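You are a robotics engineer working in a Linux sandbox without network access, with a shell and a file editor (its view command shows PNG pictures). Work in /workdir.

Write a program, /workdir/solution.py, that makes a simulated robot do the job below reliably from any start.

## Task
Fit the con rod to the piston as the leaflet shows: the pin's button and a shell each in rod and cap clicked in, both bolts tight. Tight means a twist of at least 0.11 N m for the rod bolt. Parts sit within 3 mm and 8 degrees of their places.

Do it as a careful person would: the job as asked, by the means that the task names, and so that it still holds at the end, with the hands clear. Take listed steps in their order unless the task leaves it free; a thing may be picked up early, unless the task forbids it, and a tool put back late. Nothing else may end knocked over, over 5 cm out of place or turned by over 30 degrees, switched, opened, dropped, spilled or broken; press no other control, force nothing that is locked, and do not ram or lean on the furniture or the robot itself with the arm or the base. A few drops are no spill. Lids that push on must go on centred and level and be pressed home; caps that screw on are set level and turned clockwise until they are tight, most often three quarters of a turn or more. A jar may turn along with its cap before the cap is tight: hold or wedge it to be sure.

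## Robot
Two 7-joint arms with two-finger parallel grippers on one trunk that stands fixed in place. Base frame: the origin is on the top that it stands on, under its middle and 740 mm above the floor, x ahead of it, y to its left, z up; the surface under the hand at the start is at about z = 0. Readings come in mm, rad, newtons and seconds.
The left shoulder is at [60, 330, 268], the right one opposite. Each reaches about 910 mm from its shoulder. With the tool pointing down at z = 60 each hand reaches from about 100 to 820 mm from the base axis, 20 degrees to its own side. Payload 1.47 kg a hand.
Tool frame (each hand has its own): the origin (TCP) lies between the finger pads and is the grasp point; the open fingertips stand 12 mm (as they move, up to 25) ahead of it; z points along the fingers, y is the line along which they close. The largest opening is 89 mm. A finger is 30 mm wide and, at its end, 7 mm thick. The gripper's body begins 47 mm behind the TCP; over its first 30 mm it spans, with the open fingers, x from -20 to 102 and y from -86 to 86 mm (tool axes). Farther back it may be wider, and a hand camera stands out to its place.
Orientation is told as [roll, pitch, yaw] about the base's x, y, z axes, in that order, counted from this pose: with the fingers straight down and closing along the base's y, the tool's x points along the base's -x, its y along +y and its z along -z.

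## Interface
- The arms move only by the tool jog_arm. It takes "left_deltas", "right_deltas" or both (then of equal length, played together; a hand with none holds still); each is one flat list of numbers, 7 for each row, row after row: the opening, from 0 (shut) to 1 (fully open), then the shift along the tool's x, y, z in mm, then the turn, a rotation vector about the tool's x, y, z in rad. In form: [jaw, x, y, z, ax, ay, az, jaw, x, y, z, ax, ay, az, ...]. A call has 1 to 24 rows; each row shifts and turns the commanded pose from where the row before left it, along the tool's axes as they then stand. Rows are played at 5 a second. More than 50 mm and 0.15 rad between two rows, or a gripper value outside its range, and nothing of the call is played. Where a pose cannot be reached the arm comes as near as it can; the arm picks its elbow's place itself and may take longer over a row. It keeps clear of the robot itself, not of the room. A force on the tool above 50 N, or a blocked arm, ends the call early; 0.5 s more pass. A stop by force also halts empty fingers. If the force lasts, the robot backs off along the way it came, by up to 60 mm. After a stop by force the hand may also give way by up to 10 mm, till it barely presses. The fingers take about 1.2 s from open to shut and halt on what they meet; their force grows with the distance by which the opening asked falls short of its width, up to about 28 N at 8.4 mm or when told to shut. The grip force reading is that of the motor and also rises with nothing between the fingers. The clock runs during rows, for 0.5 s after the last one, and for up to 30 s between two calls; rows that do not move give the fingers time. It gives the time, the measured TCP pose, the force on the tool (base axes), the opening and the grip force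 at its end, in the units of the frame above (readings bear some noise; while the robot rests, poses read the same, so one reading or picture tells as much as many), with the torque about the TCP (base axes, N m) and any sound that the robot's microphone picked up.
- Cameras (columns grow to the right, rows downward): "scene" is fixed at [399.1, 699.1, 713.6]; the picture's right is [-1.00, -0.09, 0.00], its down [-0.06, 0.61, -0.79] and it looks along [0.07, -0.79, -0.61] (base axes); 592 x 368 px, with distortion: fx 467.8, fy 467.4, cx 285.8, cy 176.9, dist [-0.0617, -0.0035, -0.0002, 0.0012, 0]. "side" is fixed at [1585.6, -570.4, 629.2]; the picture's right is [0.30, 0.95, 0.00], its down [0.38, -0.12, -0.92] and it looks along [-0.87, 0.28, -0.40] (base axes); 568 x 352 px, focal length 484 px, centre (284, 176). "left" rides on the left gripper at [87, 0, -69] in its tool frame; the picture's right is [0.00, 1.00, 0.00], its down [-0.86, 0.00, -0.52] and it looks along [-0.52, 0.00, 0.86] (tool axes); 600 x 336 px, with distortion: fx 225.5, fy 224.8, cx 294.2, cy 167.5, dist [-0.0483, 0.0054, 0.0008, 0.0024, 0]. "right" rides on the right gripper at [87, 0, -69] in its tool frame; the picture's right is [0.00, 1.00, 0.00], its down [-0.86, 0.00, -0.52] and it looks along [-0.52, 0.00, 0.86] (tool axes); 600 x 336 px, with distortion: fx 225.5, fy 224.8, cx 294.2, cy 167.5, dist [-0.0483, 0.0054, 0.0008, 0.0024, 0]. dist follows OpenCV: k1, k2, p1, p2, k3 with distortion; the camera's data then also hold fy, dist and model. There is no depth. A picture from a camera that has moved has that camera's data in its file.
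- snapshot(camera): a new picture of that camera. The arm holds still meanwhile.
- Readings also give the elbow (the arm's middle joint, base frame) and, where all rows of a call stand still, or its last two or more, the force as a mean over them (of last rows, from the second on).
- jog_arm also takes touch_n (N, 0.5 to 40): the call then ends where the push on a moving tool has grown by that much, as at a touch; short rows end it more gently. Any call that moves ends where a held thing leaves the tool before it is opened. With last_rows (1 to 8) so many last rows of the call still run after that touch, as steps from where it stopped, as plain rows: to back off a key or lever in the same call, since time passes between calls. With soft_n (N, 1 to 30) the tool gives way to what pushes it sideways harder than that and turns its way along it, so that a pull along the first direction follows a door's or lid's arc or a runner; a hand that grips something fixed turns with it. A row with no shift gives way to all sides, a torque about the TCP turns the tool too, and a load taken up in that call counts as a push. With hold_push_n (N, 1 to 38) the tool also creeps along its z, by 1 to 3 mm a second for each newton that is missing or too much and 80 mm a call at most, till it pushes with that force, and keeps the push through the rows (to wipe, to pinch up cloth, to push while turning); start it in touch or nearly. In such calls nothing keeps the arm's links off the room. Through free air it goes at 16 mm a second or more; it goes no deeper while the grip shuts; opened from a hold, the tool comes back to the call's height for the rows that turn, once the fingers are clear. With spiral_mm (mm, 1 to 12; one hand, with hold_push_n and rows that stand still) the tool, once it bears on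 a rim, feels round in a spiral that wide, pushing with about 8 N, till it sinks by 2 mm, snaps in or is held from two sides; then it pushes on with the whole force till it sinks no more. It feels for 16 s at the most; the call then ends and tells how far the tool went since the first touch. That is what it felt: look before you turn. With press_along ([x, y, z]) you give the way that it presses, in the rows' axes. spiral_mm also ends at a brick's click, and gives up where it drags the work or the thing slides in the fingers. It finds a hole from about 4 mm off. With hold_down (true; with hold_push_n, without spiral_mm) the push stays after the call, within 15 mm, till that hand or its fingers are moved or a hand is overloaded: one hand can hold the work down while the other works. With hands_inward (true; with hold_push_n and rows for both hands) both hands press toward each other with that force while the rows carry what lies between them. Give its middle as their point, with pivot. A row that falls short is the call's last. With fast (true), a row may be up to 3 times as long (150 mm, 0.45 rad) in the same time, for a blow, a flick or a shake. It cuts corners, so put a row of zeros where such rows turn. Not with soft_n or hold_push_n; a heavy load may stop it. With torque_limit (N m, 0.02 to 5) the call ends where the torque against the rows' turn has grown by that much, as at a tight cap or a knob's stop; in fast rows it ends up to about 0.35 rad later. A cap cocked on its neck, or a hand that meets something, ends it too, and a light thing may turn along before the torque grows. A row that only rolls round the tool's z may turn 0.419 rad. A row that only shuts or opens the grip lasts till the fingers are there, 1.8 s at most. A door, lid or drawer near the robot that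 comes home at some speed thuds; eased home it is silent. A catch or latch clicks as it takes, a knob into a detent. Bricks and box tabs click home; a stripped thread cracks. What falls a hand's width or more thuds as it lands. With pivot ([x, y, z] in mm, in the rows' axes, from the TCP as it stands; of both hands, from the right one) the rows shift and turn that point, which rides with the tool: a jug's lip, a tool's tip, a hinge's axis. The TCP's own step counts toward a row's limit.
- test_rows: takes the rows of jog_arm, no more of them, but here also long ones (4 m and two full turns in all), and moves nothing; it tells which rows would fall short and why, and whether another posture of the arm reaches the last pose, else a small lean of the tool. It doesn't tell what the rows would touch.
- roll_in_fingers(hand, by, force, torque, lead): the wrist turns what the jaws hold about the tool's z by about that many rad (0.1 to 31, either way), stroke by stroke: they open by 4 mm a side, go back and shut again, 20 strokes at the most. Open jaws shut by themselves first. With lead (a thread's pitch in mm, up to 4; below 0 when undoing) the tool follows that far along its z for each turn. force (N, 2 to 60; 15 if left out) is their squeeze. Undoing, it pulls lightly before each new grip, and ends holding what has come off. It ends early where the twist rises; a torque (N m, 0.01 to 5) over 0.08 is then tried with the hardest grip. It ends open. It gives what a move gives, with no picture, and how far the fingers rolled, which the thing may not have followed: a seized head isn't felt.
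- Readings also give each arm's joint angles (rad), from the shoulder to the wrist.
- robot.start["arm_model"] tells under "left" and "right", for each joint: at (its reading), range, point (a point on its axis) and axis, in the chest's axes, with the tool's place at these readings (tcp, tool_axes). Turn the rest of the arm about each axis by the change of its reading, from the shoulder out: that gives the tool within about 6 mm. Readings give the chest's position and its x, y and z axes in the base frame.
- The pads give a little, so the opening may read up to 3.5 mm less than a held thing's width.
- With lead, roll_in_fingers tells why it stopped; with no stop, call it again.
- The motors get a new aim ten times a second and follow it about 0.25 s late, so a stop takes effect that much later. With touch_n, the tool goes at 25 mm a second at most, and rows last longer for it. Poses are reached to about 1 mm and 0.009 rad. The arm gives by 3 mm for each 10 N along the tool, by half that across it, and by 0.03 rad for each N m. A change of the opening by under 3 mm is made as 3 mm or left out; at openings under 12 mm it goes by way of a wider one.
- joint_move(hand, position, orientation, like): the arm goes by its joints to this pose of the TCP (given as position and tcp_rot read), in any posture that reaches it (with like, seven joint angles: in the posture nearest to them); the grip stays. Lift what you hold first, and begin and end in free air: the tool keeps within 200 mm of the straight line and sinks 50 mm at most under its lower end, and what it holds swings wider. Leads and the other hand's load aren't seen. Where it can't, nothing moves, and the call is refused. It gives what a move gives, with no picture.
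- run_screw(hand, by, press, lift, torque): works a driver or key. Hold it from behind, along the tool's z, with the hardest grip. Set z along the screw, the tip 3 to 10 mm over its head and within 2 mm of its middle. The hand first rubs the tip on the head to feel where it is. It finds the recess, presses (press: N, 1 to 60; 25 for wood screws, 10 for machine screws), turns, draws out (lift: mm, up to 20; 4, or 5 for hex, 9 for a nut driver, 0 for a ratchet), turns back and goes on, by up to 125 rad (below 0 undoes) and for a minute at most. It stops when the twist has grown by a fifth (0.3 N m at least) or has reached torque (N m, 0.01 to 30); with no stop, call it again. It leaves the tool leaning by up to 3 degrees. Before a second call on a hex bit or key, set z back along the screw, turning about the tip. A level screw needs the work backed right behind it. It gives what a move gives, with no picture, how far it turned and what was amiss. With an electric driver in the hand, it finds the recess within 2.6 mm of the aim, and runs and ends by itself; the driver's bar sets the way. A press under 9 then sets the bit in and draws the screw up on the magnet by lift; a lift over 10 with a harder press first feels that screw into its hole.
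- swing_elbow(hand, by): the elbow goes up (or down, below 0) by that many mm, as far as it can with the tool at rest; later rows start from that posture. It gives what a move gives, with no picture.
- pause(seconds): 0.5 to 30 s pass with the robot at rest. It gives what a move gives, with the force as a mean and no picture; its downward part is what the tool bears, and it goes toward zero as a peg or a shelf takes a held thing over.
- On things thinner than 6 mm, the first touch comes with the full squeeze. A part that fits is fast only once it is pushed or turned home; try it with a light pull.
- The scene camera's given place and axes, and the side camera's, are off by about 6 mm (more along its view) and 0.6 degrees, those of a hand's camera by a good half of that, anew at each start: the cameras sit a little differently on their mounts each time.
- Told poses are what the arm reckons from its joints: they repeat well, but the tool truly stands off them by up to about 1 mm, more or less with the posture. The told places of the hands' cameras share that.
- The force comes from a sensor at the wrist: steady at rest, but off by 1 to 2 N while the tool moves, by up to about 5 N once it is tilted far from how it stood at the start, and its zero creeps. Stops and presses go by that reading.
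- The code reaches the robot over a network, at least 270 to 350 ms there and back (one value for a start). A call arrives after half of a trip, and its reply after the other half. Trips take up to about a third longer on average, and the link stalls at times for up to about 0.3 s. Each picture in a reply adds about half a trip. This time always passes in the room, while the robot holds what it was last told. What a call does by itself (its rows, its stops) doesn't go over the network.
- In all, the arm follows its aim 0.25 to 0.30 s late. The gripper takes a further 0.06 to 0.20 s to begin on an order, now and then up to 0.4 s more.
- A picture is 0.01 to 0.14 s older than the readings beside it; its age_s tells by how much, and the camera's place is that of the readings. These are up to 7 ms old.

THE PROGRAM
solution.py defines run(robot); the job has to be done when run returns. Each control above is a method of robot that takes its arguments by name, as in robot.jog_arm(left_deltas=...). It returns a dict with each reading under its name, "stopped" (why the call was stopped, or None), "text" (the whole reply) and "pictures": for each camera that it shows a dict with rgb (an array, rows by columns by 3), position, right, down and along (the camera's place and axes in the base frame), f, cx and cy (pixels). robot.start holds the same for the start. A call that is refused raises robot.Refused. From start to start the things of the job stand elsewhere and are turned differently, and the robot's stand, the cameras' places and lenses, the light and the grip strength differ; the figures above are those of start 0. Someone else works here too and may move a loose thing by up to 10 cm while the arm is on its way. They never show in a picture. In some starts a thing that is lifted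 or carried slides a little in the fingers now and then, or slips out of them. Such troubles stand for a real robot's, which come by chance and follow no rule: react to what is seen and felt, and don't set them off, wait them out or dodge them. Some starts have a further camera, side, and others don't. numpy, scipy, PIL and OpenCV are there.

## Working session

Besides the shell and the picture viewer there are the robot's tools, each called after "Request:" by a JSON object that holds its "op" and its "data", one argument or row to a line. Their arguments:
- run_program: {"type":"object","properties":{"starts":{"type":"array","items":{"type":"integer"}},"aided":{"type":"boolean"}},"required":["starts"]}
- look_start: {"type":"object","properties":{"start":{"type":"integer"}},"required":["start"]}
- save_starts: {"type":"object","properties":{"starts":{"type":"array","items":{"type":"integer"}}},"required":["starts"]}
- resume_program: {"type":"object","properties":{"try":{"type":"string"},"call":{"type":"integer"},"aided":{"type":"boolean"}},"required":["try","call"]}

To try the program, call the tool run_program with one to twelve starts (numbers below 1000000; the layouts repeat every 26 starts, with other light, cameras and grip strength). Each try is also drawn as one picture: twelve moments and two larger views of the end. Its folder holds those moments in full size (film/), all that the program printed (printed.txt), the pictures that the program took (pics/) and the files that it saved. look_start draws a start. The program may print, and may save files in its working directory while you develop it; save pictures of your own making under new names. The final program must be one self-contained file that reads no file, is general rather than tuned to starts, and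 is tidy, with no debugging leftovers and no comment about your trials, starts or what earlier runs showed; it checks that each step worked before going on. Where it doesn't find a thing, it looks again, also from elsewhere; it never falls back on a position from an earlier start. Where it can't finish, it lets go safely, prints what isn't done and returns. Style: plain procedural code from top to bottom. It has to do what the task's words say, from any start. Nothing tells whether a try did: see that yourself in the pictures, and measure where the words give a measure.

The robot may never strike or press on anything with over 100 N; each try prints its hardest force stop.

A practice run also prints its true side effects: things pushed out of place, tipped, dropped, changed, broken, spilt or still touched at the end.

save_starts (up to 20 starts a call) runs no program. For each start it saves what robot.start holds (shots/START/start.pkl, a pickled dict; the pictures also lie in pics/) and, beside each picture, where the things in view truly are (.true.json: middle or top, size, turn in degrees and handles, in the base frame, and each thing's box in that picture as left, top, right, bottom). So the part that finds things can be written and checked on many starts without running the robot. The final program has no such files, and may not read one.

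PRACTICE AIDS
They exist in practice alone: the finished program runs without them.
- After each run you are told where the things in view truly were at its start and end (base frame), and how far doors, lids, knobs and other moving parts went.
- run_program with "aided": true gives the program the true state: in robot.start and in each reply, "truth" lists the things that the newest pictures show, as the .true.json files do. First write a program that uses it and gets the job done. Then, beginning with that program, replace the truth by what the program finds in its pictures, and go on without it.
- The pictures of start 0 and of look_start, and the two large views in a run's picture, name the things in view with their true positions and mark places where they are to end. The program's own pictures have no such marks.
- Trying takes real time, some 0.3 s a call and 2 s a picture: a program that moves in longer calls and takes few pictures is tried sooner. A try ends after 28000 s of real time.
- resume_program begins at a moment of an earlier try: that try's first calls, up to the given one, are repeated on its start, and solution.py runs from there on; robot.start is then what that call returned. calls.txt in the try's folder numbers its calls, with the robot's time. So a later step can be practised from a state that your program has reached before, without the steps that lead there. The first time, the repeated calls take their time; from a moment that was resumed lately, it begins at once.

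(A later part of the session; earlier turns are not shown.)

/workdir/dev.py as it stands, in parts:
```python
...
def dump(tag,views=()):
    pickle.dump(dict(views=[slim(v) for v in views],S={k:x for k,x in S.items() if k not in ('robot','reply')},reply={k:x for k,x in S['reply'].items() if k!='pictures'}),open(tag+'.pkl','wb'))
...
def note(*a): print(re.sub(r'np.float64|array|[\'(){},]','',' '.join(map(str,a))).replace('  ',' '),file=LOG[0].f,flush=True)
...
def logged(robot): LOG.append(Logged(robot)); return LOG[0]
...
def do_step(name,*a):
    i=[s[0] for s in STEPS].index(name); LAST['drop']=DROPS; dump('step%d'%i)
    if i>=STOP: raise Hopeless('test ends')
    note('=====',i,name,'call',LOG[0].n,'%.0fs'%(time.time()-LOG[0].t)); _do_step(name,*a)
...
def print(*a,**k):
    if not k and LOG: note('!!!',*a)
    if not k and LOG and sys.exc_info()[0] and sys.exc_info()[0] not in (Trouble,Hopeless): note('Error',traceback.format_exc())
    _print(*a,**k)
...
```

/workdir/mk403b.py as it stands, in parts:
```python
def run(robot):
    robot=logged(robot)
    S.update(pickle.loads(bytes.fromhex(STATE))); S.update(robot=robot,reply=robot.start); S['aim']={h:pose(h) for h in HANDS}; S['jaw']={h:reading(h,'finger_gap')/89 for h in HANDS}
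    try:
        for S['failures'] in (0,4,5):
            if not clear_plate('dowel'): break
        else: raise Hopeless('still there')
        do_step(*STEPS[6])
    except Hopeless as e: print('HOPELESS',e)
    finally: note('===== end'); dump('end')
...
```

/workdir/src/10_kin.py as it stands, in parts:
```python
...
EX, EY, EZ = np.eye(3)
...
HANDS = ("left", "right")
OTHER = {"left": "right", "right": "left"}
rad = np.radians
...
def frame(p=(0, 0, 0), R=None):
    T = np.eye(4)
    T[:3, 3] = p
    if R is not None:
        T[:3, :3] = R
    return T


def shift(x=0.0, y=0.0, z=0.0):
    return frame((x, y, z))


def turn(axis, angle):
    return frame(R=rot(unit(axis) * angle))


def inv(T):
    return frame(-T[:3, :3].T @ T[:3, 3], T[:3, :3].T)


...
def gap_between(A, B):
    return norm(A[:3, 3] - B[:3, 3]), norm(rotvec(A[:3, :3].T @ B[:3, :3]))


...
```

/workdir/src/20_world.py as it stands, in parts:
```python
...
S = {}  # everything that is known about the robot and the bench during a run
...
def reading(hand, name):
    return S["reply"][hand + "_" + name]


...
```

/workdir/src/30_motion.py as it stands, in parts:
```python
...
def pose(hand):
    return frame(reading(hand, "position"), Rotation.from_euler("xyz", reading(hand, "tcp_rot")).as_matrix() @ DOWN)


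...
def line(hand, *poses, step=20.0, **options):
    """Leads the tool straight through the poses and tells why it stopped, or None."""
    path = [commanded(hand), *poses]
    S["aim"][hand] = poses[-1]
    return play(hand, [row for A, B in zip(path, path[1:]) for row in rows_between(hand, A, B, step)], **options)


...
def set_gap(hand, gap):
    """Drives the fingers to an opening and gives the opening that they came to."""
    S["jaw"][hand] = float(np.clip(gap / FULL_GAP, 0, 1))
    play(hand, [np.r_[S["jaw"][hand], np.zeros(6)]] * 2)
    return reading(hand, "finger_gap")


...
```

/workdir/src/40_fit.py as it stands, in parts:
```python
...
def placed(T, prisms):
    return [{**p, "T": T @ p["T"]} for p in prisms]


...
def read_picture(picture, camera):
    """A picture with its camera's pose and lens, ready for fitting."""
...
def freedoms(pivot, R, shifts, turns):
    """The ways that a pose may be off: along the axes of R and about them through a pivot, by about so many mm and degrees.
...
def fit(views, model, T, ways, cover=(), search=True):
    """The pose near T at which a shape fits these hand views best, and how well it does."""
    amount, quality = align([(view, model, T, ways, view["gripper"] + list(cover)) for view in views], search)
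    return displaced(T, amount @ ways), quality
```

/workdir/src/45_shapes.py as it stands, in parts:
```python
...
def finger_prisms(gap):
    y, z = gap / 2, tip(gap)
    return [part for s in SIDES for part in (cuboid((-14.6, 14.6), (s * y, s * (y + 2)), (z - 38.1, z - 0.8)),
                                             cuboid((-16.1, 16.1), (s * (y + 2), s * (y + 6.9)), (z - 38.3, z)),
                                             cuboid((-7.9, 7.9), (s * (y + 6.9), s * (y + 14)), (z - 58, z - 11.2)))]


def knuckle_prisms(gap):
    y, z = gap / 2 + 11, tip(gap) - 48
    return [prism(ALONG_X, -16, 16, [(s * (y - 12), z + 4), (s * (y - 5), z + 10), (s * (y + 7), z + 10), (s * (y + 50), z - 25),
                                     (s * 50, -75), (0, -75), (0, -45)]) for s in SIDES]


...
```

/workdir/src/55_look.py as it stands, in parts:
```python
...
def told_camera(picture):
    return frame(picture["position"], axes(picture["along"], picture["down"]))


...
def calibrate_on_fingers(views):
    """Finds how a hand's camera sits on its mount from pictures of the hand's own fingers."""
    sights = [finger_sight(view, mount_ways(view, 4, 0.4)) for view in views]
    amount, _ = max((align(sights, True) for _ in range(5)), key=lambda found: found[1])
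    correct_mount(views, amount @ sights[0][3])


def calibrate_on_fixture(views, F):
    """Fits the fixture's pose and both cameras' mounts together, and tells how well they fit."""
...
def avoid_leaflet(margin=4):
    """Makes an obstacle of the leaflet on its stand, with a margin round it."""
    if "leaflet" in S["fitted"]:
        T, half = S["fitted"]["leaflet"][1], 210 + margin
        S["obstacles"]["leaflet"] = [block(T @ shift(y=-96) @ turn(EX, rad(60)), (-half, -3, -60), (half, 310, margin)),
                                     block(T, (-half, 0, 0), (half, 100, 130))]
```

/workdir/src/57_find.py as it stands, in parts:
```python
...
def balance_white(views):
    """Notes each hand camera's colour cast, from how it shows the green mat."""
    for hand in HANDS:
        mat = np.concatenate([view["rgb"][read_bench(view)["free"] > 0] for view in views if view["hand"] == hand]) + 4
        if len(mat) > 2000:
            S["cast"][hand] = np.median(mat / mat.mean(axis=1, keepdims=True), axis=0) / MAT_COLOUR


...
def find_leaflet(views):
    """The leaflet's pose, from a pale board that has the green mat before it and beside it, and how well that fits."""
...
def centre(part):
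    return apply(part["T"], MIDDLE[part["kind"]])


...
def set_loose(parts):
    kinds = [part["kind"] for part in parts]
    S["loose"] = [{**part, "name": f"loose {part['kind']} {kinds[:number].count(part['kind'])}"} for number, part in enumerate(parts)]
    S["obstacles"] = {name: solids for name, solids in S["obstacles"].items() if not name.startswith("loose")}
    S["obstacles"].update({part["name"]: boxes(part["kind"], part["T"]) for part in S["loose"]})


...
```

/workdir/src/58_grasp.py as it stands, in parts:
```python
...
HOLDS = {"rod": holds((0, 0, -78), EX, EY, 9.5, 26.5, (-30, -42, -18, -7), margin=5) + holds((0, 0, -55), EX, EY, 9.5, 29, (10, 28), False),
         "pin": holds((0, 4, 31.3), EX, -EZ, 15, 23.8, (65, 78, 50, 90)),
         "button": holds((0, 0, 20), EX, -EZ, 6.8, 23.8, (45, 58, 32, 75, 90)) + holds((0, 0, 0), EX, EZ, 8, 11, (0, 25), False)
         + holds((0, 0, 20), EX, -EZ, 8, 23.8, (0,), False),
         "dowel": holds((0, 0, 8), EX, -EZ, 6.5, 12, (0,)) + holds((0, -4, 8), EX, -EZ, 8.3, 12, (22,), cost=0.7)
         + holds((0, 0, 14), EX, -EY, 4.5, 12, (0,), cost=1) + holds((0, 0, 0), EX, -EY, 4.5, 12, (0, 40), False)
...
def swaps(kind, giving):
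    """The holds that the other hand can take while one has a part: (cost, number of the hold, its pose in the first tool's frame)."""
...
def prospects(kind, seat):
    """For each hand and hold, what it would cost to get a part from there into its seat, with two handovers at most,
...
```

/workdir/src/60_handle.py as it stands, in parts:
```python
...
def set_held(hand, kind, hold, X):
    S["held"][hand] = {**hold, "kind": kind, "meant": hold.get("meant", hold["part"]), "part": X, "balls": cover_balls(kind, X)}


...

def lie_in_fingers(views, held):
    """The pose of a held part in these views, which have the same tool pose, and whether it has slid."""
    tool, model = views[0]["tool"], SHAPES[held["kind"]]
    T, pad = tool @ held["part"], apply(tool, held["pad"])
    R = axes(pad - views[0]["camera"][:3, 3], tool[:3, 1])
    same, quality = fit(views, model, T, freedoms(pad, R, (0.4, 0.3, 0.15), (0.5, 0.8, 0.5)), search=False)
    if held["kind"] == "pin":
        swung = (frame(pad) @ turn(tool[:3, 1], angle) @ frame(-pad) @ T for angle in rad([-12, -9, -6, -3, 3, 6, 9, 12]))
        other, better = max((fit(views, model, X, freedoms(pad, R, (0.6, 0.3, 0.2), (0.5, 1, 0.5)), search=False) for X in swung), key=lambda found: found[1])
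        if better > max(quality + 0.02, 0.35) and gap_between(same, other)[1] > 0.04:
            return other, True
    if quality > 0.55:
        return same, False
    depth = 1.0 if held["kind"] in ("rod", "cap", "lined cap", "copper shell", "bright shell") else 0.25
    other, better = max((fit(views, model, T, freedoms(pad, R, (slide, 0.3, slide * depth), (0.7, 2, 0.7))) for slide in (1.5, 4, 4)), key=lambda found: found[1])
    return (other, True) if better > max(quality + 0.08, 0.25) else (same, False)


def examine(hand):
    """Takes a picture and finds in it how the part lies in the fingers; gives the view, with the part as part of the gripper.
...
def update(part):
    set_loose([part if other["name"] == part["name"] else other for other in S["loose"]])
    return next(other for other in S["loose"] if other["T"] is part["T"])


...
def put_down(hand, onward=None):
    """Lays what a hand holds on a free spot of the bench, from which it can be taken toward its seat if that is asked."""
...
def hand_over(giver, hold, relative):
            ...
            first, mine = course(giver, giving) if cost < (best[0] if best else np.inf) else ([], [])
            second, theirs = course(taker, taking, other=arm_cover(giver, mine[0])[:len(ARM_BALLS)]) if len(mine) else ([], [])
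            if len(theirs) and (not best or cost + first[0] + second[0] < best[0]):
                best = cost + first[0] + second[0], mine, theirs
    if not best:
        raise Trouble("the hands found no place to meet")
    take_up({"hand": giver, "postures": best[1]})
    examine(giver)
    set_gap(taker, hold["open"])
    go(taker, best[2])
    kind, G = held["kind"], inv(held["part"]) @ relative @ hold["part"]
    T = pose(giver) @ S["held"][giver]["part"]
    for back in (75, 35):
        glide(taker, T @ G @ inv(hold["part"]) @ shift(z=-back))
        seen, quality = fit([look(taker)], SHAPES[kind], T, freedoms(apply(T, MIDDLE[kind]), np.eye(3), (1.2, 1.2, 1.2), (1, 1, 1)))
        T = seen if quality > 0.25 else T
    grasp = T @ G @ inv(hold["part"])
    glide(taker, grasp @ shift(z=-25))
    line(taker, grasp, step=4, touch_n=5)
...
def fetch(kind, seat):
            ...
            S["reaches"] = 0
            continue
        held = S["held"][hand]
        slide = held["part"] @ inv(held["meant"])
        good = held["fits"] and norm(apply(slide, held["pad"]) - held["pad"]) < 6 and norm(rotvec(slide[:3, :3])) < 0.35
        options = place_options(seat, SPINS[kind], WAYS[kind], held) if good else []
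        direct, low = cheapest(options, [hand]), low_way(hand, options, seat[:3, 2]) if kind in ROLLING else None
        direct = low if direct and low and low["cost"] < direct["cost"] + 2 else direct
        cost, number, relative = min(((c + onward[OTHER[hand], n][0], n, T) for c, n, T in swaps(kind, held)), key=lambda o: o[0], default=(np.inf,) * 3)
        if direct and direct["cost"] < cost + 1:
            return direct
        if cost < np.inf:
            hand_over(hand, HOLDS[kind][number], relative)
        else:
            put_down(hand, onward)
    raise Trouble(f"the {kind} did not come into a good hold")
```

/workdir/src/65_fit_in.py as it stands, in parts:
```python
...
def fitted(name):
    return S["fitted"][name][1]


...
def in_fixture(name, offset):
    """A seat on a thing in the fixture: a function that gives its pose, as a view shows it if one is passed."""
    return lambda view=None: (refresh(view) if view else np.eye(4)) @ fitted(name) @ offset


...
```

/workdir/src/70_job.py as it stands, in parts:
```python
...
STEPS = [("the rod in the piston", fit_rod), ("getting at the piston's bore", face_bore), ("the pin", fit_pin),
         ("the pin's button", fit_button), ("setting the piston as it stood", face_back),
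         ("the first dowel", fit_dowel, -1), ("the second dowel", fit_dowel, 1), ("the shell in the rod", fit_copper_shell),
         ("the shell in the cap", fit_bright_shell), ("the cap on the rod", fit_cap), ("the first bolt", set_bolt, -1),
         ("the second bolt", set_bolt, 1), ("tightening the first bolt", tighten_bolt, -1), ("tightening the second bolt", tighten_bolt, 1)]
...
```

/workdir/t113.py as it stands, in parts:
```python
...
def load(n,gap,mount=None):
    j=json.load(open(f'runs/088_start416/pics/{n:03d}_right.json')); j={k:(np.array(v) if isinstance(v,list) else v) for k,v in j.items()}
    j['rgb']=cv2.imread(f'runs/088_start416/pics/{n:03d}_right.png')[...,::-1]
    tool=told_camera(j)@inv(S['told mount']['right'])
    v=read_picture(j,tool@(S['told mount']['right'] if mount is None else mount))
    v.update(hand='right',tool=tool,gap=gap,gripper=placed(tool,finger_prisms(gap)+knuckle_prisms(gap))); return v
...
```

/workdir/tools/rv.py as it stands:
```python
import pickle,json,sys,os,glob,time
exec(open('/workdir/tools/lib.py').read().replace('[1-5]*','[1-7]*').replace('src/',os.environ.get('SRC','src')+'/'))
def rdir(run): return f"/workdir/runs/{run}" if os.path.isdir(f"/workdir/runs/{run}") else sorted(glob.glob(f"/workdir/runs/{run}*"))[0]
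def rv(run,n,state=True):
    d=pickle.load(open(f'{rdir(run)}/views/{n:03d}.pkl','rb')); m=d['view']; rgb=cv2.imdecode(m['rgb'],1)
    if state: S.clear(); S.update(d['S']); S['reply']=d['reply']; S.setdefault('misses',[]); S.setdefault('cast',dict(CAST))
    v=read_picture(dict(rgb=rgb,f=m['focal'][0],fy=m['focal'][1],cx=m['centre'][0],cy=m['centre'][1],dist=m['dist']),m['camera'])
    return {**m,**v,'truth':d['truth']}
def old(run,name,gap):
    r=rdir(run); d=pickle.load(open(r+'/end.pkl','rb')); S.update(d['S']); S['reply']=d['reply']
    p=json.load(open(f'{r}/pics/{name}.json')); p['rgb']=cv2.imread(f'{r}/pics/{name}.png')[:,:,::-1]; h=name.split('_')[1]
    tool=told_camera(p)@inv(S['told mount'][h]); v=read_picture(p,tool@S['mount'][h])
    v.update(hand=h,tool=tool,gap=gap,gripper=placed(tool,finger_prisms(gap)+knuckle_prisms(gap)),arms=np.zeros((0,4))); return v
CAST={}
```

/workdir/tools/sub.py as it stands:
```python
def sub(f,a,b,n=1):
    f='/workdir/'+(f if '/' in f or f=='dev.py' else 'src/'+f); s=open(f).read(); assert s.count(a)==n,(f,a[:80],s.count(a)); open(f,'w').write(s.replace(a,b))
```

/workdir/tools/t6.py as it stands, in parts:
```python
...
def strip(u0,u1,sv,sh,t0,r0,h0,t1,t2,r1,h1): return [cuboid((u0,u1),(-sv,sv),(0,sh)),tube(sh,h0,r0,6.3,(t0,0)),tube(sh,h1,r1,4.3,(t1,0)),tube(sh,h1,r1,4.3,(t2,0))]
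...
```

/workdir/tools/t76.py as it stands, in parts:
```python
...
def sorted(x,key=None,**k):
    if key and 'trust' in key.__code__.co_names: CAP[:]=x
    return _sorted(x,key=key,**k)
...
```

View /workdir/v/a.png

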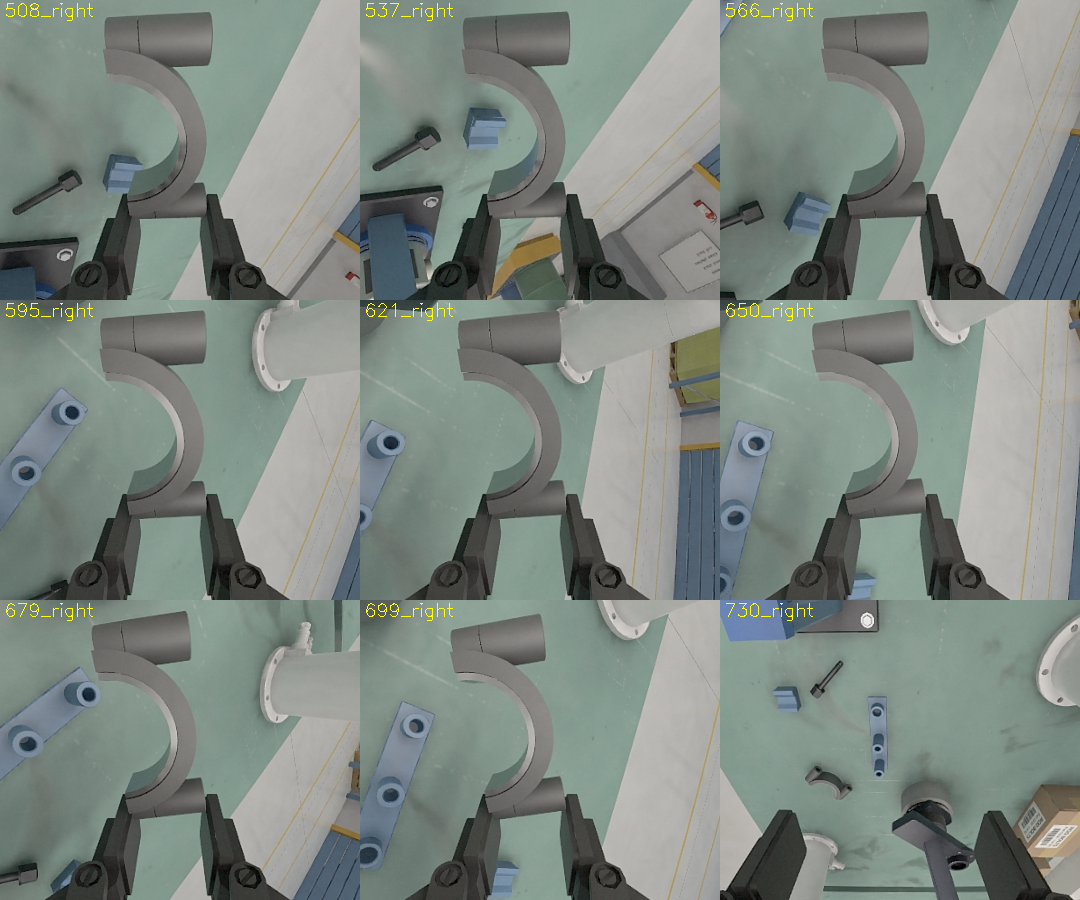

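```bash
cd /workdir && python3 - <<'P'
exec(open('tools/sub.py').read())
sub('60_handle.py','''def lie_in_fingers(views, held):
''','''def best_swing(views, model, T, pad, angles, ways, search):
    """The best fit of a held part among its poses after a swing by one of these angles about the line between the pads."""
    poses = (frame(pad) @ turn(views[0]["tool"][:3, 1], angle) @ frame(-pad) @ T for angle in rad(angles))
    return max((fit(views, model, X, ways, search=search) for X in poses), key=lambda found: found[1])


def lie_in_fingers(views, held):
''')
sub('60_handle.py','''        swung = (frame(pad) @ turn(tool[:3, 1], angle) @ frame(-pad) @ T for angle in rad([-12, -9, -6, -3, 3, 6, 9, 12]))
        other, better = max((fit(views, model, X, freedoms(pad, R, (0.6, 0.3, 0.2), (0.5, 1, 0.5)), search=False) for X in swung), key=lambda found: found[1])
''','''        other, better = best_swing(views, model, T, pad, [-12, -9, -6, -3, 3, 6, 9, 12], freedoms(pad, R, (0.6, 0.3, 0.2), (0.5, 1, 0.5)), False)
''')
sub('60_handle.py','''    return (other, True) if better > max(quality + 0.08, 0.25) else (same, False)
''','''    if held["kind"] in ("rod", "cap", "lined cap") and max(quality, better) < 0.3:
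        swung, best = best_swing(views, model, T, pad, np.arange(-60, 61, 10), freedoms(pad, R, (4, 0.3, 4), (0.7, 3, 0.7)), True)
        if best > 0.5:
            return swung, True
    return (other, True) if better > max(quality + 0.08, 0.25) else (same, False)
''')
P
cat > t114.py <<'P'
exec(open('/workdir/tools/rv.py').read())
import re
np.set_printoptions(precision=1,suppress=True,linewidth=170)
runs=sorted(d.split('/')[1] for d in glob.glob('runs/*/views'))[-110:][int(sys.argv[1])::2]
_bs=best_swing; hit=[]
def best_swing(*a):
    r=_bs(*a); hit.append(r[1]); return r
total=0
for run in runs:
    if not os.path.exists(f'runs/{run}/log.txt'): continue
    last=None
    for l in open(f'runs/{run}/log.txt'):
        m=re.match(r'(\d+) snapshot',l)
        if m: last=int(m[1])
        if re.match(r'\s*# examine (rod|cap|lined cap)',l) and last and os.path.exists(f'runs/{run}/views/{last:03d}.pkl'):
            try: v=rv(run,last); h=S['held'][v['hand']]
            except Exception as e: continue
            hit.clear(); T,slid=lie_in_fingers([v],h); total+=1
            if hit: print(run,last,h['kind'],h['width'],round(hit[0],2),slid,np.round(gap_between(T,v['tool']@h['part']),2),l.strip()[:170],flush=True)
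print(total)
P
(timeout 500 python3 t114.py 0 > v/o0.txt 2>&1 & timeout 500 python3 t114.py 1 > v/o1.txt 2>&1; wait); cat v/o0.txt v/o1.txt
```

```text
046_start174 71 rod 26.5 0.59 True [22.1  0.3] # examine rod [-0. -0. -0.  0. -0.2 0.1] TRUE [ 2.  0.3 -5.4] tilt 19/0 [0.1 0.16 0.15 0.16]
046_start174 79 rod 26.5 0.58 True [23.4  0.3] # examine rod [ 0.  0.  0.  0.1 -0.2 0.1] TRUE [ 1.7 0.8 -5. ] tilt 20/0 [0.08 0.14 0.15 0.17]
046_start174 86 rod 26.5 0.59 True [25.1  0.4] # examine rod [0.2 0.1 0.1 0. 0.2 0.1] TRUE [ 1.7 0.3 -6. ] tilt 22/0 [0.1 0.16 0.17 0.17]
046_start174 107 rod 26.5 0.69 True [27.3  0.4] # examine rod [ 0.  0.  0.  0.1 -0.1 -0.1] TRUE [ 2. -0.6 -4.9] tilt 114/90 [0.12 0.16 0.18 0.16]
048_start186 68 rod 29 0.55 True [15.8  0.5] # examine rod [ 0.1 -0.1 0.1 -0.2 0.2 -0.3] TRUE [-0.7 0.1 21.5] tilt 63/90 [0.16 0.2 0.24 0.21]
048_start186 70 rod 29 0.58 True [17.1  0.5] # examine rod [ 0.2 0.  0.2 0. -0.2 -0.2] TRUE [-1.5 0.9 22.4] tilt 61/90 [0.15 0.17 0.19 0.19]
048_start189 56 rod 29 0.47 False [0.1 0. ] # examine rod [ 0.1 0.2 0.1 0.1 -0.1 0.2] TRUE [-2.7 0.2 25. ] tilt 57/90 [0.09 0.14 0.17 0.17]
048_start189 61 rod 29 0.46 False [0.3 0. ] # examine rod [0. 0.1 0. 0.1 0.1 0.3] TRUE [-2.5 -0.7 27.6] tilt 54/90 [0.13 0.14 0.18 0.19]
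055_start294 58 rod 29 0.47 False [0.3 0. ] # examine rod [ 0.4 0.1 0.3 0. -0.3 0.1] TRUE [ 2.  1.7 14.8] tilt 69/89 [0.1 0.2 0.22 0.24]
055_start294 64 rod 29 0.46 False [0.2 0. ] # examine rod [0.1 0.1 0.1 0. 0.1 0.1] TRUE [ 2.1 -0.5 17.2] tilt 67/90 [0.09 0.16 0.17 0.17]
060_start319 57 rod 29 0.5 False [0.2 0. ] # examine rod [-0.2 -0.1 -0.1 -0.1 0.1 -0. ] TRUE [-1.3 -0.4 24.7] tilt 59/90 [0.08 0.14 0.13 0.2 ]
060_start319 61 rod 29 0.48 False [0.4 0. ] # examine rod [ 0. -0.1 0. -0.1 -0.4 -0. ] TRUE [-4.9 1.6 28.1] tilt 53/90 [0.08 0.09 0.13 0.16]
071_start329 57 rod 29 0.6 True [18.6  0.6] # examine rod [0. 0.1 0. 0.1 0.1 0.1] TRUE [-2.4 0.6 24.2] tilt 59/90 [0.14 0.17 0.24 0.22]
071_start329 69 rod 29 0.68 True [22.1  0.6] # examine rod [-0.  0.1 -0.  0.1 0.2 0.4] TRUE [-3.6 -0. 26.8] tilt 54/90 [0.14 0.17 0.22 0.21]
077_start381 58 rod 29 0.47 False [0.2 0. ] # examine rod [ 0.2 -0.1 0.2 -0. -0.2 0.1] TRUE [-2. -0.4 18.8] tilt 64/90 [0.11 0.17 0.19 0.21]
077_start381 64 rod 29 0.5 True [18.4  0.5] # examine rod [ 0.2 -0.1 0.1 -0.1 0. -0.1] TRUE [-4.2 0.9 22.9] tilt 60/90 [0.08 0.16 0.19 0.19]
300
049_start225 60 rod 29 0.6 True [17.2  0.5] # examine rod [-0.1 0.2 -0.  0.2 0.3 0.1] TRUE [-1.4 0.1 23. ] tilt 61/90 [0.12 0.2 0.25 0.22]
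049_start225 65 rod 29 0.59 True [27.4  0.8] # examine rod [ 0.  0.1 0.  0.  0.1 -0.1] TRUE [-5.9 0.3 30.2] tilt 50/90 [0.1 0.11 0.19 0.2 ]
055_start293 59 rod 29 0.57 True [17.5  0.5] # examine rod [0.2 0.2 0.2 0.1 0.2 0.1] TRUE [-2.7 -0.9 24.1] tilt 59/90 [0.11 0.17 0.25 0.24]
055_start293 64 rod 29 0.66 True [20.8  0.6] # examine rod [ 0.1 0.1 0.1 0.1 -0.  0. ] TRUE [-4.6 -0.2 27.3] tilt 56/90 [0.11 0.2 0.23 0.24]
080_start397 55 rod 29 0.28 False [0.2 0. ] # examine rod [-0. -0.1 -0. -0.1 -0.2 0.1] TRUE [-3.7 -0.8 24.6] tilt 58/90 [0.06 0.11 0.14 0.12]
080_start397 62 rod 29 0.3 False [0.1 0. ] # examine rod [-0.1 -0.1 -0.1 -0.1 -0. -0.2] TRUE [-4.  0.4 25.7] tilt 56/90 [0.07 0.12 0.14 0.15]
283
```

```bash
cd /workdir && python3 - <<'P'
exec(open('tools/sub.py').read())
sub('60_handle.py','''    if held["kind"] in ("rod", "cap", "lined cap") and max(quality, better) < 0.3:
''','''    if (held["kind"] in ("cap", "lined cap") or held["kind"] == "rod" and held["fits"]) and max(quality, better) < 0.3:
''')
sub('60_handle.py','''        set_gap(taker, hold["open"])
        line(taker, grasp @ shift(z=-90))
''','''        S["held"][giver]["missed"] = held.get("missed", 0) + 1
        set_gap(taker, hold["open"])
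        line(taker, grasp @ shift(z=-90))
''')
sub('60_handle.py','''        cost, number, relative = min(((c + onward[OTHER[hand], n][0], n, T) for c, n, T in swaps(kind, held)), key=lambda o: o[0], default=(np.inf,) * 3)
''','''        offers = swaps(kind, held) if held.get("missed", 0) < 2 else []
        cost, number, relative = min(((c + onward[OTHER[hand], n][0], n, T) for c, n, T in offers), key=lambda o: o[0], default=(np.inf,) * 3)
''')
P
grep -n -A14 "^RESTS" src/*.py; grep -n "cap" runs/077_start38*/log.txt | grep "take" | head -20
cat > t115.py <<'P'
exec(open('/workdir/tools/rv.py').read())
np.set_printoptions(precision=1,suppress=True,linewidth=170)
d=pickle.load(open('runs/077_start382/step9.pkl','rb')); S.update(d['S']); S['reply']=d['reply']; S['failures']=2; S.setdefault('misses',[])
kind='lined cap'
seat=in_fixture("rod", np.eye(4))()
onward=prospects(kind,seat); print({k:round(v[0],1) for k,v in onward.items()})
set_loose([p for p in S['loose'] if p['kind']!=kind])
class Done(Exception): pass
def take_up(o): raise Done((round(o['cost'],1),o['T'][:3,2],o['poses'][2][:3,2]))
for i,h in enumerate(HOLDS[kind]):
    if h['width']!=34 or i%2: continue
    for a in (-30,0,30):
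        X=frame(h['pad'])@turn(EY,rad(a))@frame(-h['pad'])@h['part']; S['held']={}; set_held('right',kind,h,X); t=time.time()
        sw=min((c+onward['left',n][0] for c,n,T in swaps(kind,S['held']['right'])),default=None)
        try: put_down('right',onward)
        except (Done,Hopeless) as e: print(i,a,'swap',sw,e,round(time.time()-t),flush=True)
P
timeout 500 python3 t115.py
```

```text
src/45_shapes.py:78:RESTS = {"rod": [(shift(z=12) @ ON_SIDE @ shift(z=79), 360, 0)],
src/45_shapes.py-79-         "pin": [(shift(z=26) @ ON_SIDE, 180, 0), (shift(z=12) @ ON_SIDE, 180, 0), (shift(z=31.5), 0, 1),
src/45_shapes.py-80-                 *[(shift(z=31.3 * np.cos(tilt) + 11.9 * np.sin(tilt)) @ turn(EX, tilt), 360, 1.2) for tilt in rad([80, 70, 55])]],
src/45_shapes.py-81-         "button": [(np.eye(4), 0, 0), (shift(z=20) @ UPSIDE_DOWN, 0, 0.3), (shift(z=9.5) @ turn(EX, rad(57)) @ shift(z=-10), 360, 0.3),
src/45_shapes.py-82-                    (shift(z=12) @ ON_SIDE @ shift(z=-12), 360, 1)],
src/45_shapes.py-83-         "dowel": [(shift(z=8), 0, 0), (shift(z=6) @ ON_SIDE, 180, 1)],
src/45_shapes.py-84-         "copper shell": SHELL_RESTS, "bright shell": SHELL_RESTS, "cap": CAP_RESTS, "lined cap": CAP_RESTS,
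src/45_shapes.py-85-         "bolt": [(shift(z=6.4) @ turn(EX, rad(85)) @ shift(z=17), 360, 0)]}
src/45_shapes.py-86-MIDDLE = {kind: (SHAPES[kind]["edges"][:, 0].min(axis=0) + SHAPES[kind]["edges"][:, 0].max(axis=0)) / 2 for kind in RESTS}
src/45_shapes.py-87-# How red each part looks and how bright beside the mat, as logarithms.
src/45_shapes.py-88-TINTS = {"rod": (0, -0.3), "cap": (0, -0.4), "lined cap": (0, -0.25), "pin": (0, 0.15), "button": (0, 0.4), "dowel": (-0.12, -0.45),
src/45_shapes.py-89-         "copper shell": (0.38, -0.3), "bright shell": (0, 0.05), "bolt": (-0.1, -0.8)}
runs/077_start380/log.txt:429:  # take lined cap right [6] 4.9 15s
runs/077_start381/log.txt:488:  # take lined cap right [6] 5.9 12s
runs/077_start382/log.txt:528:  # take lined cap right [6] 5.8 11s
runs/077_start383/log.txt:498:  # take lined cap left [6] 4.2 11s
runs/077_start384/log.txt:456:  # take lined cap right [6] 5.8 8s
runs/077_start384/log.txt:520:  # take lined cap left [17] 6.8 13s
runs/077_start385/log.txt:572:  # take lined cap right [9] 8.2 15s
runs/077_start386/log.txt:597:  # take lined cap right [6] 4.7 13s
runs/077_start387/log.txt:687:  # take lined cap left [6] 11.3 11s
runs/077_start387/log.txt:735:  # take lined cap right [20] 7.6 13s
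runs/077_start387/log.txt:823:  # take lined cap right [16] 7.3 12s
runs/077_start387/log.txt:902:  # take lined cap left [0] 2.2 9s
runs/077_start389/log.txt:474:  # take lined cap right [6] 5.9 10s
{('left', 0): np.float64(9.8), ('right', 0): np.float64(0.5), ('left', 1): np.float64(9.8), ('right', 1): np.float64(0.1), ('left', 2): np.float64(1.8), ('right', 2): np.float64(1.0), ('left', 3): np.float64(2.0), ('right', 3): np.float64(0.9), ('left', 4): np.float64(2.1), ('right', 4): np.float64(1.4), ('left', 5): np.float64(2.1), ('right', 5): np.float64(1.1), ('left', 6): np.float64(4.2), ('right', 6): np.float64(5.8), ('left', 7): np.float64(4.2), ('right', 7): np.float64(5.8), ('left', 8): np.float64(4.5), ('right', 8): np.float64(6.2), ('left', 9): np.float64(4.5), ('right', 9): np.float64(6.2), ('left', 10): np.float64(4.9), ('right', 10): np.float64(6.3), ('left', 11): np.float64(4.9), ('right', 11): np.float64(6.3), ('left', 12): np.float64(5.1), ('right', 12): np.float64(6.8), ('left', 13): np.float64(5.1), ('right', 13): np.float64(6.8), ('left', 14): np.float64(5.3), ('right', 14): np.float64(6.9), ('left', 15): np.float64(5.3), ('right', 15): np.float64(6.9), ('left', 16): np.float64(5.8), ('right', 16): np.float64(7.3), ('left', 17): np.float64(5.8), ('right', 17): np.float64(7.3), ('left', 18): np.float64(6.6), ('right', 18): np.float64(7.4), ('left', 19): np.float64(6.6), ('right', 19): np.float64(7.4), ('left', 20): np.float64(6.9), ('right', 20): np.float64(7.8), ('left', 21): np.float64(6.9), ('right', 21): np.float64(7.8)}
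16 -30 swap 8.690320391415113 (np.float64(0.7), array([ 0., -1.,  0.]), array([-0.5, -0. , -0.9])) 4
16 0 swap 6.253385846895395 (np.float64(0.6), array([ 0., -1.,  0.]), array([-0., -0., -1.])) 4
16 30 swap 6.188681085619765 (np.float64(0.9), array([ 0., -1.,  0.]), array([ 0.5, -0. , -0.9])) 3
18 -30 swap 6.635875584685298 (np.float64(0.6), array([0.9, 0.5, 0. ]), array([ 0.,  0., -1.])) 4
18 0 swap 6.188681085619765 (np.float64(0.9), array([-0.9, -0.5,  0. ]), array([ 0.2, -0.4, -0.9])) 3
18 30 swap 6.141313912874389 there is no way to put the lined cap down 1
20 -30 swap 10.046092125163629 (np.float64(1.6), array([0.9, 0.5, 0. ]), array([ 0.4, -0.8, -0.5])) 3
20 0 swap 6.318090608171025 (np.float64(0.9), array([-0.9, -0.5,  0. ]), array([-0.3,  0.4, -0.9])) 4
20 30 swap 6.253385846895395 (np.float64(0.6), array([ 0.9, -0.5,  0. ]), array([ 0., -0., -1.])) 4
```

```bash
cd /workdir && python3 - <<'P'
exec(open('tools/sub.py').read())
sub('60_handle.py','held.get("missed", 0) < 2','held.get("missed", 0) < 3')
P
for s in 0 26 52 78 104 130 156 182 208 234 260 286 312 338 364 390; do ls runs/*_start$s/step9.pkl 2>/dev/null; done; cat > t116.py <<'P'
exec(open('/workdir/tools/rv.py').read())
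np.set_printoptions(precision=1,suppress=True,linewidth=170)
f=sorted(glob.glob('runs/*_start312/step9.pkl')+glob.glob('runs/*_start208/step9.pkl'))[-1]; print(f)
d=pickle.load(open(f,'rb')); S.update(d['S']); S['reply']=d['reply']
print(S.keys(),S['F'][:3,3],[(k,v[0]) for k,v in S['fitted'].items()],[(p['kind'],centre(p)) for p in S['loose']],S['to fit'])
for h in HANDS: print(h,S['told mount'][h][:3,3],S['mount'][h][:3,3])
P
python3 t116.py; sed -n 1,135p src/65_fit_in.py
```

```text
runs/025_start0/step9.pkl
runs/028_start0/step9.pkl
runs/048_start182/step9.pkl
runs/049_start208/step9.pkl
runs/060_start312/step9.pkl
runs/060_start312/step9.pkl
dict_keys(['obstacles', 'unknown height', 'fitted', 'loose', 'dropped', 'places', 'misses', 'held', 'heard', 'failures', 'reaches', 'bumps', 'jaw', 'to fit', 'aim', 'told mount', 'mount', 'F', 'parked', 'parking', 'reply']) [ 381.6 -184.4    0. ] [('fixture', 'fixture'), ('piston', 'piston'), ('leaflet', 'leaflet'), ('rod', 'rod'), ('pin', 'pin'), ('button', 'button'), ('dowel -1', 'dowel'), ('dowel 1', 'dowel'), ('copper shell', 'copper shell')] [('lined cap', array([ 755.9, -351.4,   17.3])), ('bolt', array([286.6, -63.7,   5.6])), ('bolt', array([ 486.9, -120.7,    6.4]))] ['lined cap', 'bolt', 'bolt']
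left [ 87.3   0.2 -68.9] [ 86.9   1.6 -67.8]
right [ 86.3  -0.2 -69.7] [ 89.8   0.5 -72.7]


# ----------------------------------------------------------------------------------------------
# Putting parts into their seats
# ----------------------------------------------------------------------------------------------
# How far each thing in the fixture may have shifted and turned since it was last seen, along and about its own axes.
PLAY = {"fixture": ((0, 0, 0), (0, 0, 0)), "piston": ((0.3, 0.3, 0), (0, 0, 1.0)), "rod": ((0.5, 0.7, 0.5), (0.4, 0.4, 1.0)),
        "pin": ((0.3, 0.3, 1.0), (0, 0, 0)), "lined cap": ((0.5, 0.5, 0.5), (0.5, 0.5, 1.0))}
# For each part: the push at which its way in ends (N), how far beyond that end it is told to go, and how far short it may stop (mm).
STROKES = {"rod": (6, 5, 9), "pin": (6, 0, 4), "button": (5, 3, 5.5), "dowel": (4, 3, 2.5), "copper shell": (4, 3, 2.5),
           "bright shell": (4, 3, 2.5), "lined cap": (7, 5, 2.5), "bolt": (5, 0, 8)}
BOSS_PLAY, PIN_PLAY = rad(4.8), rad(1.5)  # how far the rod turns before the piston follows, without the pin and with it
LEADING = {**{kind: (0, 0, 0) for kind in STROKES}, "pin": (0, 0, -31.3), "dowel": (0, 0, -8), "bolt": (0, 0, -47.7)}


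def fitted(name):
    return S["fitted"][name][1]


def set_fitted(name, kind, T):
    S["fitted"][name] = kind, T
    if kind in ("rod", "lined cap", "bolt"):
        S["obstacles"][name] = boxes(kind, T)


def fitted_prisms(but=None):
    return [p for name, (kind, T) in S["fitted"].items() if name not in ("leaflet", but) for p in placed(T, PRISMS[kind])]


def refresh(view):
    """Fits the things in the fixture to a view, and gives the shift by which this arm in this posture sees them all."""
    names = [name for name in PLAY if name in S["fitted"]]
    blocks = [freedoms(view["tool"][:3, 3], np.eye(3), (0.8, 0.8, 0.8), (0.15, 0.15, 0.15))]
    blocks += [freedoms(fitted(name)[:3, 3], fitted(name)[:3, :3], *PLAY[name]) for name in names]

    def only(*numbers):
        return np.concatenate([ways * (number in numbers) for number, ways in enumerate(blocks)])

    sights = [(view, SHAPES[name], fitted(name), only(0, number), view["gripper"] + fitted_prisms(name)) for number, name in enumerate(names, 1)]
    amount, quality = max((align(sights, search) for search in (False, True)), key=lambda found: found[1])
    if quality < 0.15:
        return np.eye(4)
    for number, name in enumerate(names, 1):
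        set_fitted(name, name, displaced(fitted(name), amount @ only(number)))
    return displaced(view["tool"], amount @ only(0)) @ inv(view["tool"])


def in_fixture(name, offset):
    """A seat on a thing in the fixture: a function that gives its pose, as a view shows it if one is passed."""
    return lambda view=None: (refresh(view) if view else np.eye(4)) @ fitted(name) @ offset


def in_cap(view=None):
    """The seat of the shell in the cap, which lies level on the bench."""
    cap = find("cap")
    if view:
        level = lying("cap", 0, centre(cap), np.arctan2(cap["T"][1, 0], cap["T"][0, 0]))
        seen = judge([read_bench(view)], {**cap, "T": level["T"]}, may_lean=False)
        if seen and seen["score"] < 0.12:
            review([view], centre(cap), 130)
            raise Trouble("the cap is not where it was")
        set_loose([seen if seen and part is cap else part for part in S["loose"]])
    return known("cap")["T"] @ UPSIDE_DOWN


def feel(hand, way, push, radius):
    """Presses along a way and feels round in a spiral until what the hand holds sinks in."""
    play(hand, [np.r_[S["jaw"][hand], np.zeros(6)]] * 2, hold_push_n=push, spiral_mm=radius, press_along=(way @ pose(hand)[:3, :3]).tolist())
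    S["aim"][hand] = pose(hand)


def snapped():
    return any("snap" in sound or "click" in sound for sound in S["heard"])


def lead_in(hand, kind, seat, spin):
    """Aims what a hand holds at its seat and leads it in; tells whether it went in, or else draws it back."""
    way, (push, beyond, slack) = WAYS[kind], STROKES[kind]
    there = seat()

    def tool_at(station):
        return there @ spin @ station @ inv(S["held"][hand]["part"])

    def short():
        return (inv(there) @ pose(hand) @ S["held"][hand]["part"])[2, 3] - way[-1][2, 3]

    for attempt in range(3):
        for _ in range(3):
            glide(hand, tool_at(way[0]), step=12, touch_n=12)
            there = seat(examine(hand))
            if np.all(np.less(gap_between(pose(hand), tool_at(way[0])), (3, 0.06))):
                break
        glide(hand, tool_at(way[0]))
        if len(way) > 2 and line(hand, tool_at(way[1]), step=8, touch_n=6):
            continue
        settle(hand, tool_at(way[-2]), apply(S["held"][hand]["part"], LEADING[kind]))
        play(hand, rows_between(hand, tool_at(way[-2]), tool_at(shift(z=-beyond) @ way[-1]), 3), touch_n=push)
        if short() > slack and kind != "rod":
            feel(hand, -there[:3, 2], push + 2, 2.5 + attempt)
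        for firm in (12, 17) if kind == "button" and short() <= slack else ():
            if not snapped():
                line(hand, moved(pose(hand), -(firm + 6) * there[:3, 2]), step=2, touch_n=firm)
        if short() <= slack:
            return True
        glide(hand, moved(commanded(hand), (way[-2][2, 3] - way[-1][2, 3] - short() + 6) * there[:3, 2]), step=6)
    glide(hand, tool_at(way[0]), step=12)
    return False


def may_be_in(kind, seat):
    """Whether a part that has left the fingers was right above its seat then, or well inside one that lies level."""
    place = apply(inv(seat), S["places"][kind][0]) - MIDDLE[kind]
    halfway = (WAYS[kind][-2][2, 3] + WAYS[kind][-1][2, 3]) / 2
    return norm(place[:2]) < 10 + SIZE[kind] / 8 and (seat[2, 2] > 0.9 or place[2] < halfway)


def insert(name, kind, seat):
    """Fetches a part, leads it into its seat, lets go and notes where it was left.

    A part that will not go in is put down, to be taken anew. If one slips out at its seat, the next press tells whether it fell in."""
    option = fetch(kind, seat())
    hand, S["heard"] = option["hand"], []
    try:
        went_in = lead_in(take_up(option), kind, seat, option["turn"])
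    except Trouble:
        if hand in S["held"] or not may_be_in(kind, seat()):
            raise
        went_in = True
    if not went_in:
        glide(hand, option["poses"][0], step=12)
        put_down(hand, prospects(kind, seat()))
        raise Trouble(f"the {kind} did not go into its seat")
    left_at = inv(seat()) @ pose(hand) @ S["held"][hand]["part"] if hand in S["held"] else WAYS[kind][-1]
    let_go(hand, option["hold"]["open"])
    set_fitted(name, kind, seat() @ shift(z=left_at[2, 3]))
```

```bash
cd /workdir && cat > t117.py <<'P'
exec(open('/workdir/tools/rv.py').read())
np.set_printoptions(precision=1,suppress=True,linewidth=170)
d=pickle.load(open('runs/060_start312/step9.pkl','rb')); S.update(d['S']); S['reply']=d['reply']; S.setdefault('cast',{}); S.setdefault('not reached',{h:[] for h in HANDS})
R='runs/088_start416/pics/'
def pic(n,h):
    j=json.load(open(f'{R}{n:03d}_{h}.json')); j['rgb']=cv2.imread(f'{R}{n:03d}_{h}.png')[...,::-1]; return j
import inspect
st=glob.glob('shots/416/start.pkl'); print(st)
if st:
    S['reply']=pickle.load(open(st[0],'rb'))
    S['told mount']={h:inv(pose(h))@told_camera(S['reply']['pictures'][h]) for h in HANDS}
S['mount']=dict(S['told mount'])
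def load(n,h,gap):
    j=pic(n,h); tool=told_camera(j)@inv(S['told mount'][h]); v=read_picture(j,tool@S['mount'][h])
    v.update(hand=h,tool=tool,gap=gap,gripper=placed(tool,finger_prisms(gap)+knuckle_prisms(gap)),arms=np.zeros((0,4))); return v
vs=[]
for h,a,b in (('left',3,6),('right',9,12)):
    own=[load(0,h,88.8),load(a,h,45),load(b,h,14)]; calibrate_on_fingers(own); vs+=own
vs+=[load(19,'left',88.8)]+[load(n,'right',88.8) for n in (27,32,41,48,57)]
F,q=calibrate_on_fixture(vs,S['F']); print(q,F[:3,3],S['F'][:3,3],{h:S['mount'][h][:3,3] for h in HANDS})
balance_white(vs)
leaflet,score=find_leaflet(vs); print(score,leaflet[:3,3],fitted('leaflet')[:3,3]); S['fitted']['leaflet']='leaflet',leaflet; avoid_leaflet()
set_loose([p for p in S['loose'] if p['kind']!='lined cap']); S['dropped']={'lined cap'}
h=HOLDS['lined cap'][21]; set_held('right','lined cap',h,h['part'])
open('v/state416.hex','w').write(pickle.dumps({k:x for k,x in S.items() if k not in('robot','reply')}).hex())
P
cat > mk416.py <<'P'

def run(robot):
    robot=logged(robot)
    S.update(pickle.loads(bytes.fromhex(STATE))); S.update(robot=robot,reply=robot.start); S['aim']={h:pose(h) for h in HANDS}; S['jaw']={'left':reading('left','finger_gap')/89,'right':0.0}
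    try:
        examine('right'); do_step(*STEPS[9])
    except Hopeless as e: print('HOPELESS',e)
    finally: note('===== end'); dump('end')
MAXCALLS=260
P
```

```text
(no output)
```

Request:
{"op": "save_starts", "data": {
  "starts": [416]
}}

```text
shots/416: start.pkl, pics/000_scene.true.json, pics/000_right.true.json, pics/000_left.true.json, pics/000_side.true.json
```

```bash
cd /workdir && python3 t117.py && cat src/[1-7]*.py dev.py mk416.py > solution.py && echo "STATE='$(cat v/state416.hex)'" >> solution.py && python3 -c "import ast;ast.parse(open('solution.py').read())"
```

```text
['shots/416/start.pkl']
0.5429220144785394 [ 381.7 -184.     0. ] [ 381.6 -184.4    0. ] {'left': array([ 88.1,   3. , -69. ]), 'right': array([ 85.8,   2. , -67.7])}
3.2906952 [ 358.1 -551.7    0. ] [ 358.1 -552.1    0. ]
```

Request:
{"op": "resume_program", "data": {
  "try": "088_start416",
  "call": 417,
  "aided": true
}}

```text
start 416: the program ran to its end; ended at 1029 s after 101 calls; force stops 0; side effects: none; picture: runs/090_start416/film.png
truly, at the start (base frame, mm): con rod middle [558.0, -296.0, 12.0], turned 38.0 degrees; gudgeon pin middle [312.0, 0.0, 26.0], turned 135.0 degrees; rod cap middle [756.0, -351.0, 17.0], turned 142.0 degrees; ring dowel middle [226.0, -247.0, 8.0], turned 140.0 degrees; pin button middle [392.0, -16.0, 10.0], turned -61.0 degrees; copper bearing shell middle [462.0, -362.0, 13.0], turned 91.0 degrees; bright bearing shell middle [493.0, -473.0, 13.0], turned 122.0 degrees; rod bolt middle [286.0, -64.0, 6.0], turned -26.0 degrees; rod bolt middle [485.0, -121.0, 6.0], turned 53.0 degrees; leaflet middle [357.0, -551.0, 133.0], turned 137.0 degrees; slipper piston middle [382.0, -184.0, 45.0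], turned 135.0 degrees
truly, at the end (base frame, mm): con rod middle [382.0, -184.0, 115.0], turned -44.0 degrees; gudgeon pin middle [382.0, -184.0, 54.0], turned 135.0 degrees; rod cap middle [382.0, -185.0, 211.0], turned -44.0 degrees; ring dowel middle [407.0, -208.0, 196.0], turned -51.0 degrees; ring dowel middle [358.0, -161.0, 196.0], turned -127.0 degrees; pin button middle [404.0, -161.0, 54.0], turned -45.0 degrees; copper bearing shell middle [382.0, -184.0, 181.0], turned 136.0 degrees; bright bearing shell middle [382.0, -185.0, 207.0], turned -45.0 degrees; rod bolt middle [286.0, -64.0, 6.0], turned -26.0 degrees; rod bolt middle [485.0, -121.0, 6.0], turned 53.0 degrees; slipper piston middle [381.0, -184.0, 45.0], turned 135.0 degrees; leaflet middle [357.0, -551.0, 133.0], turned 137.0 degrees
```

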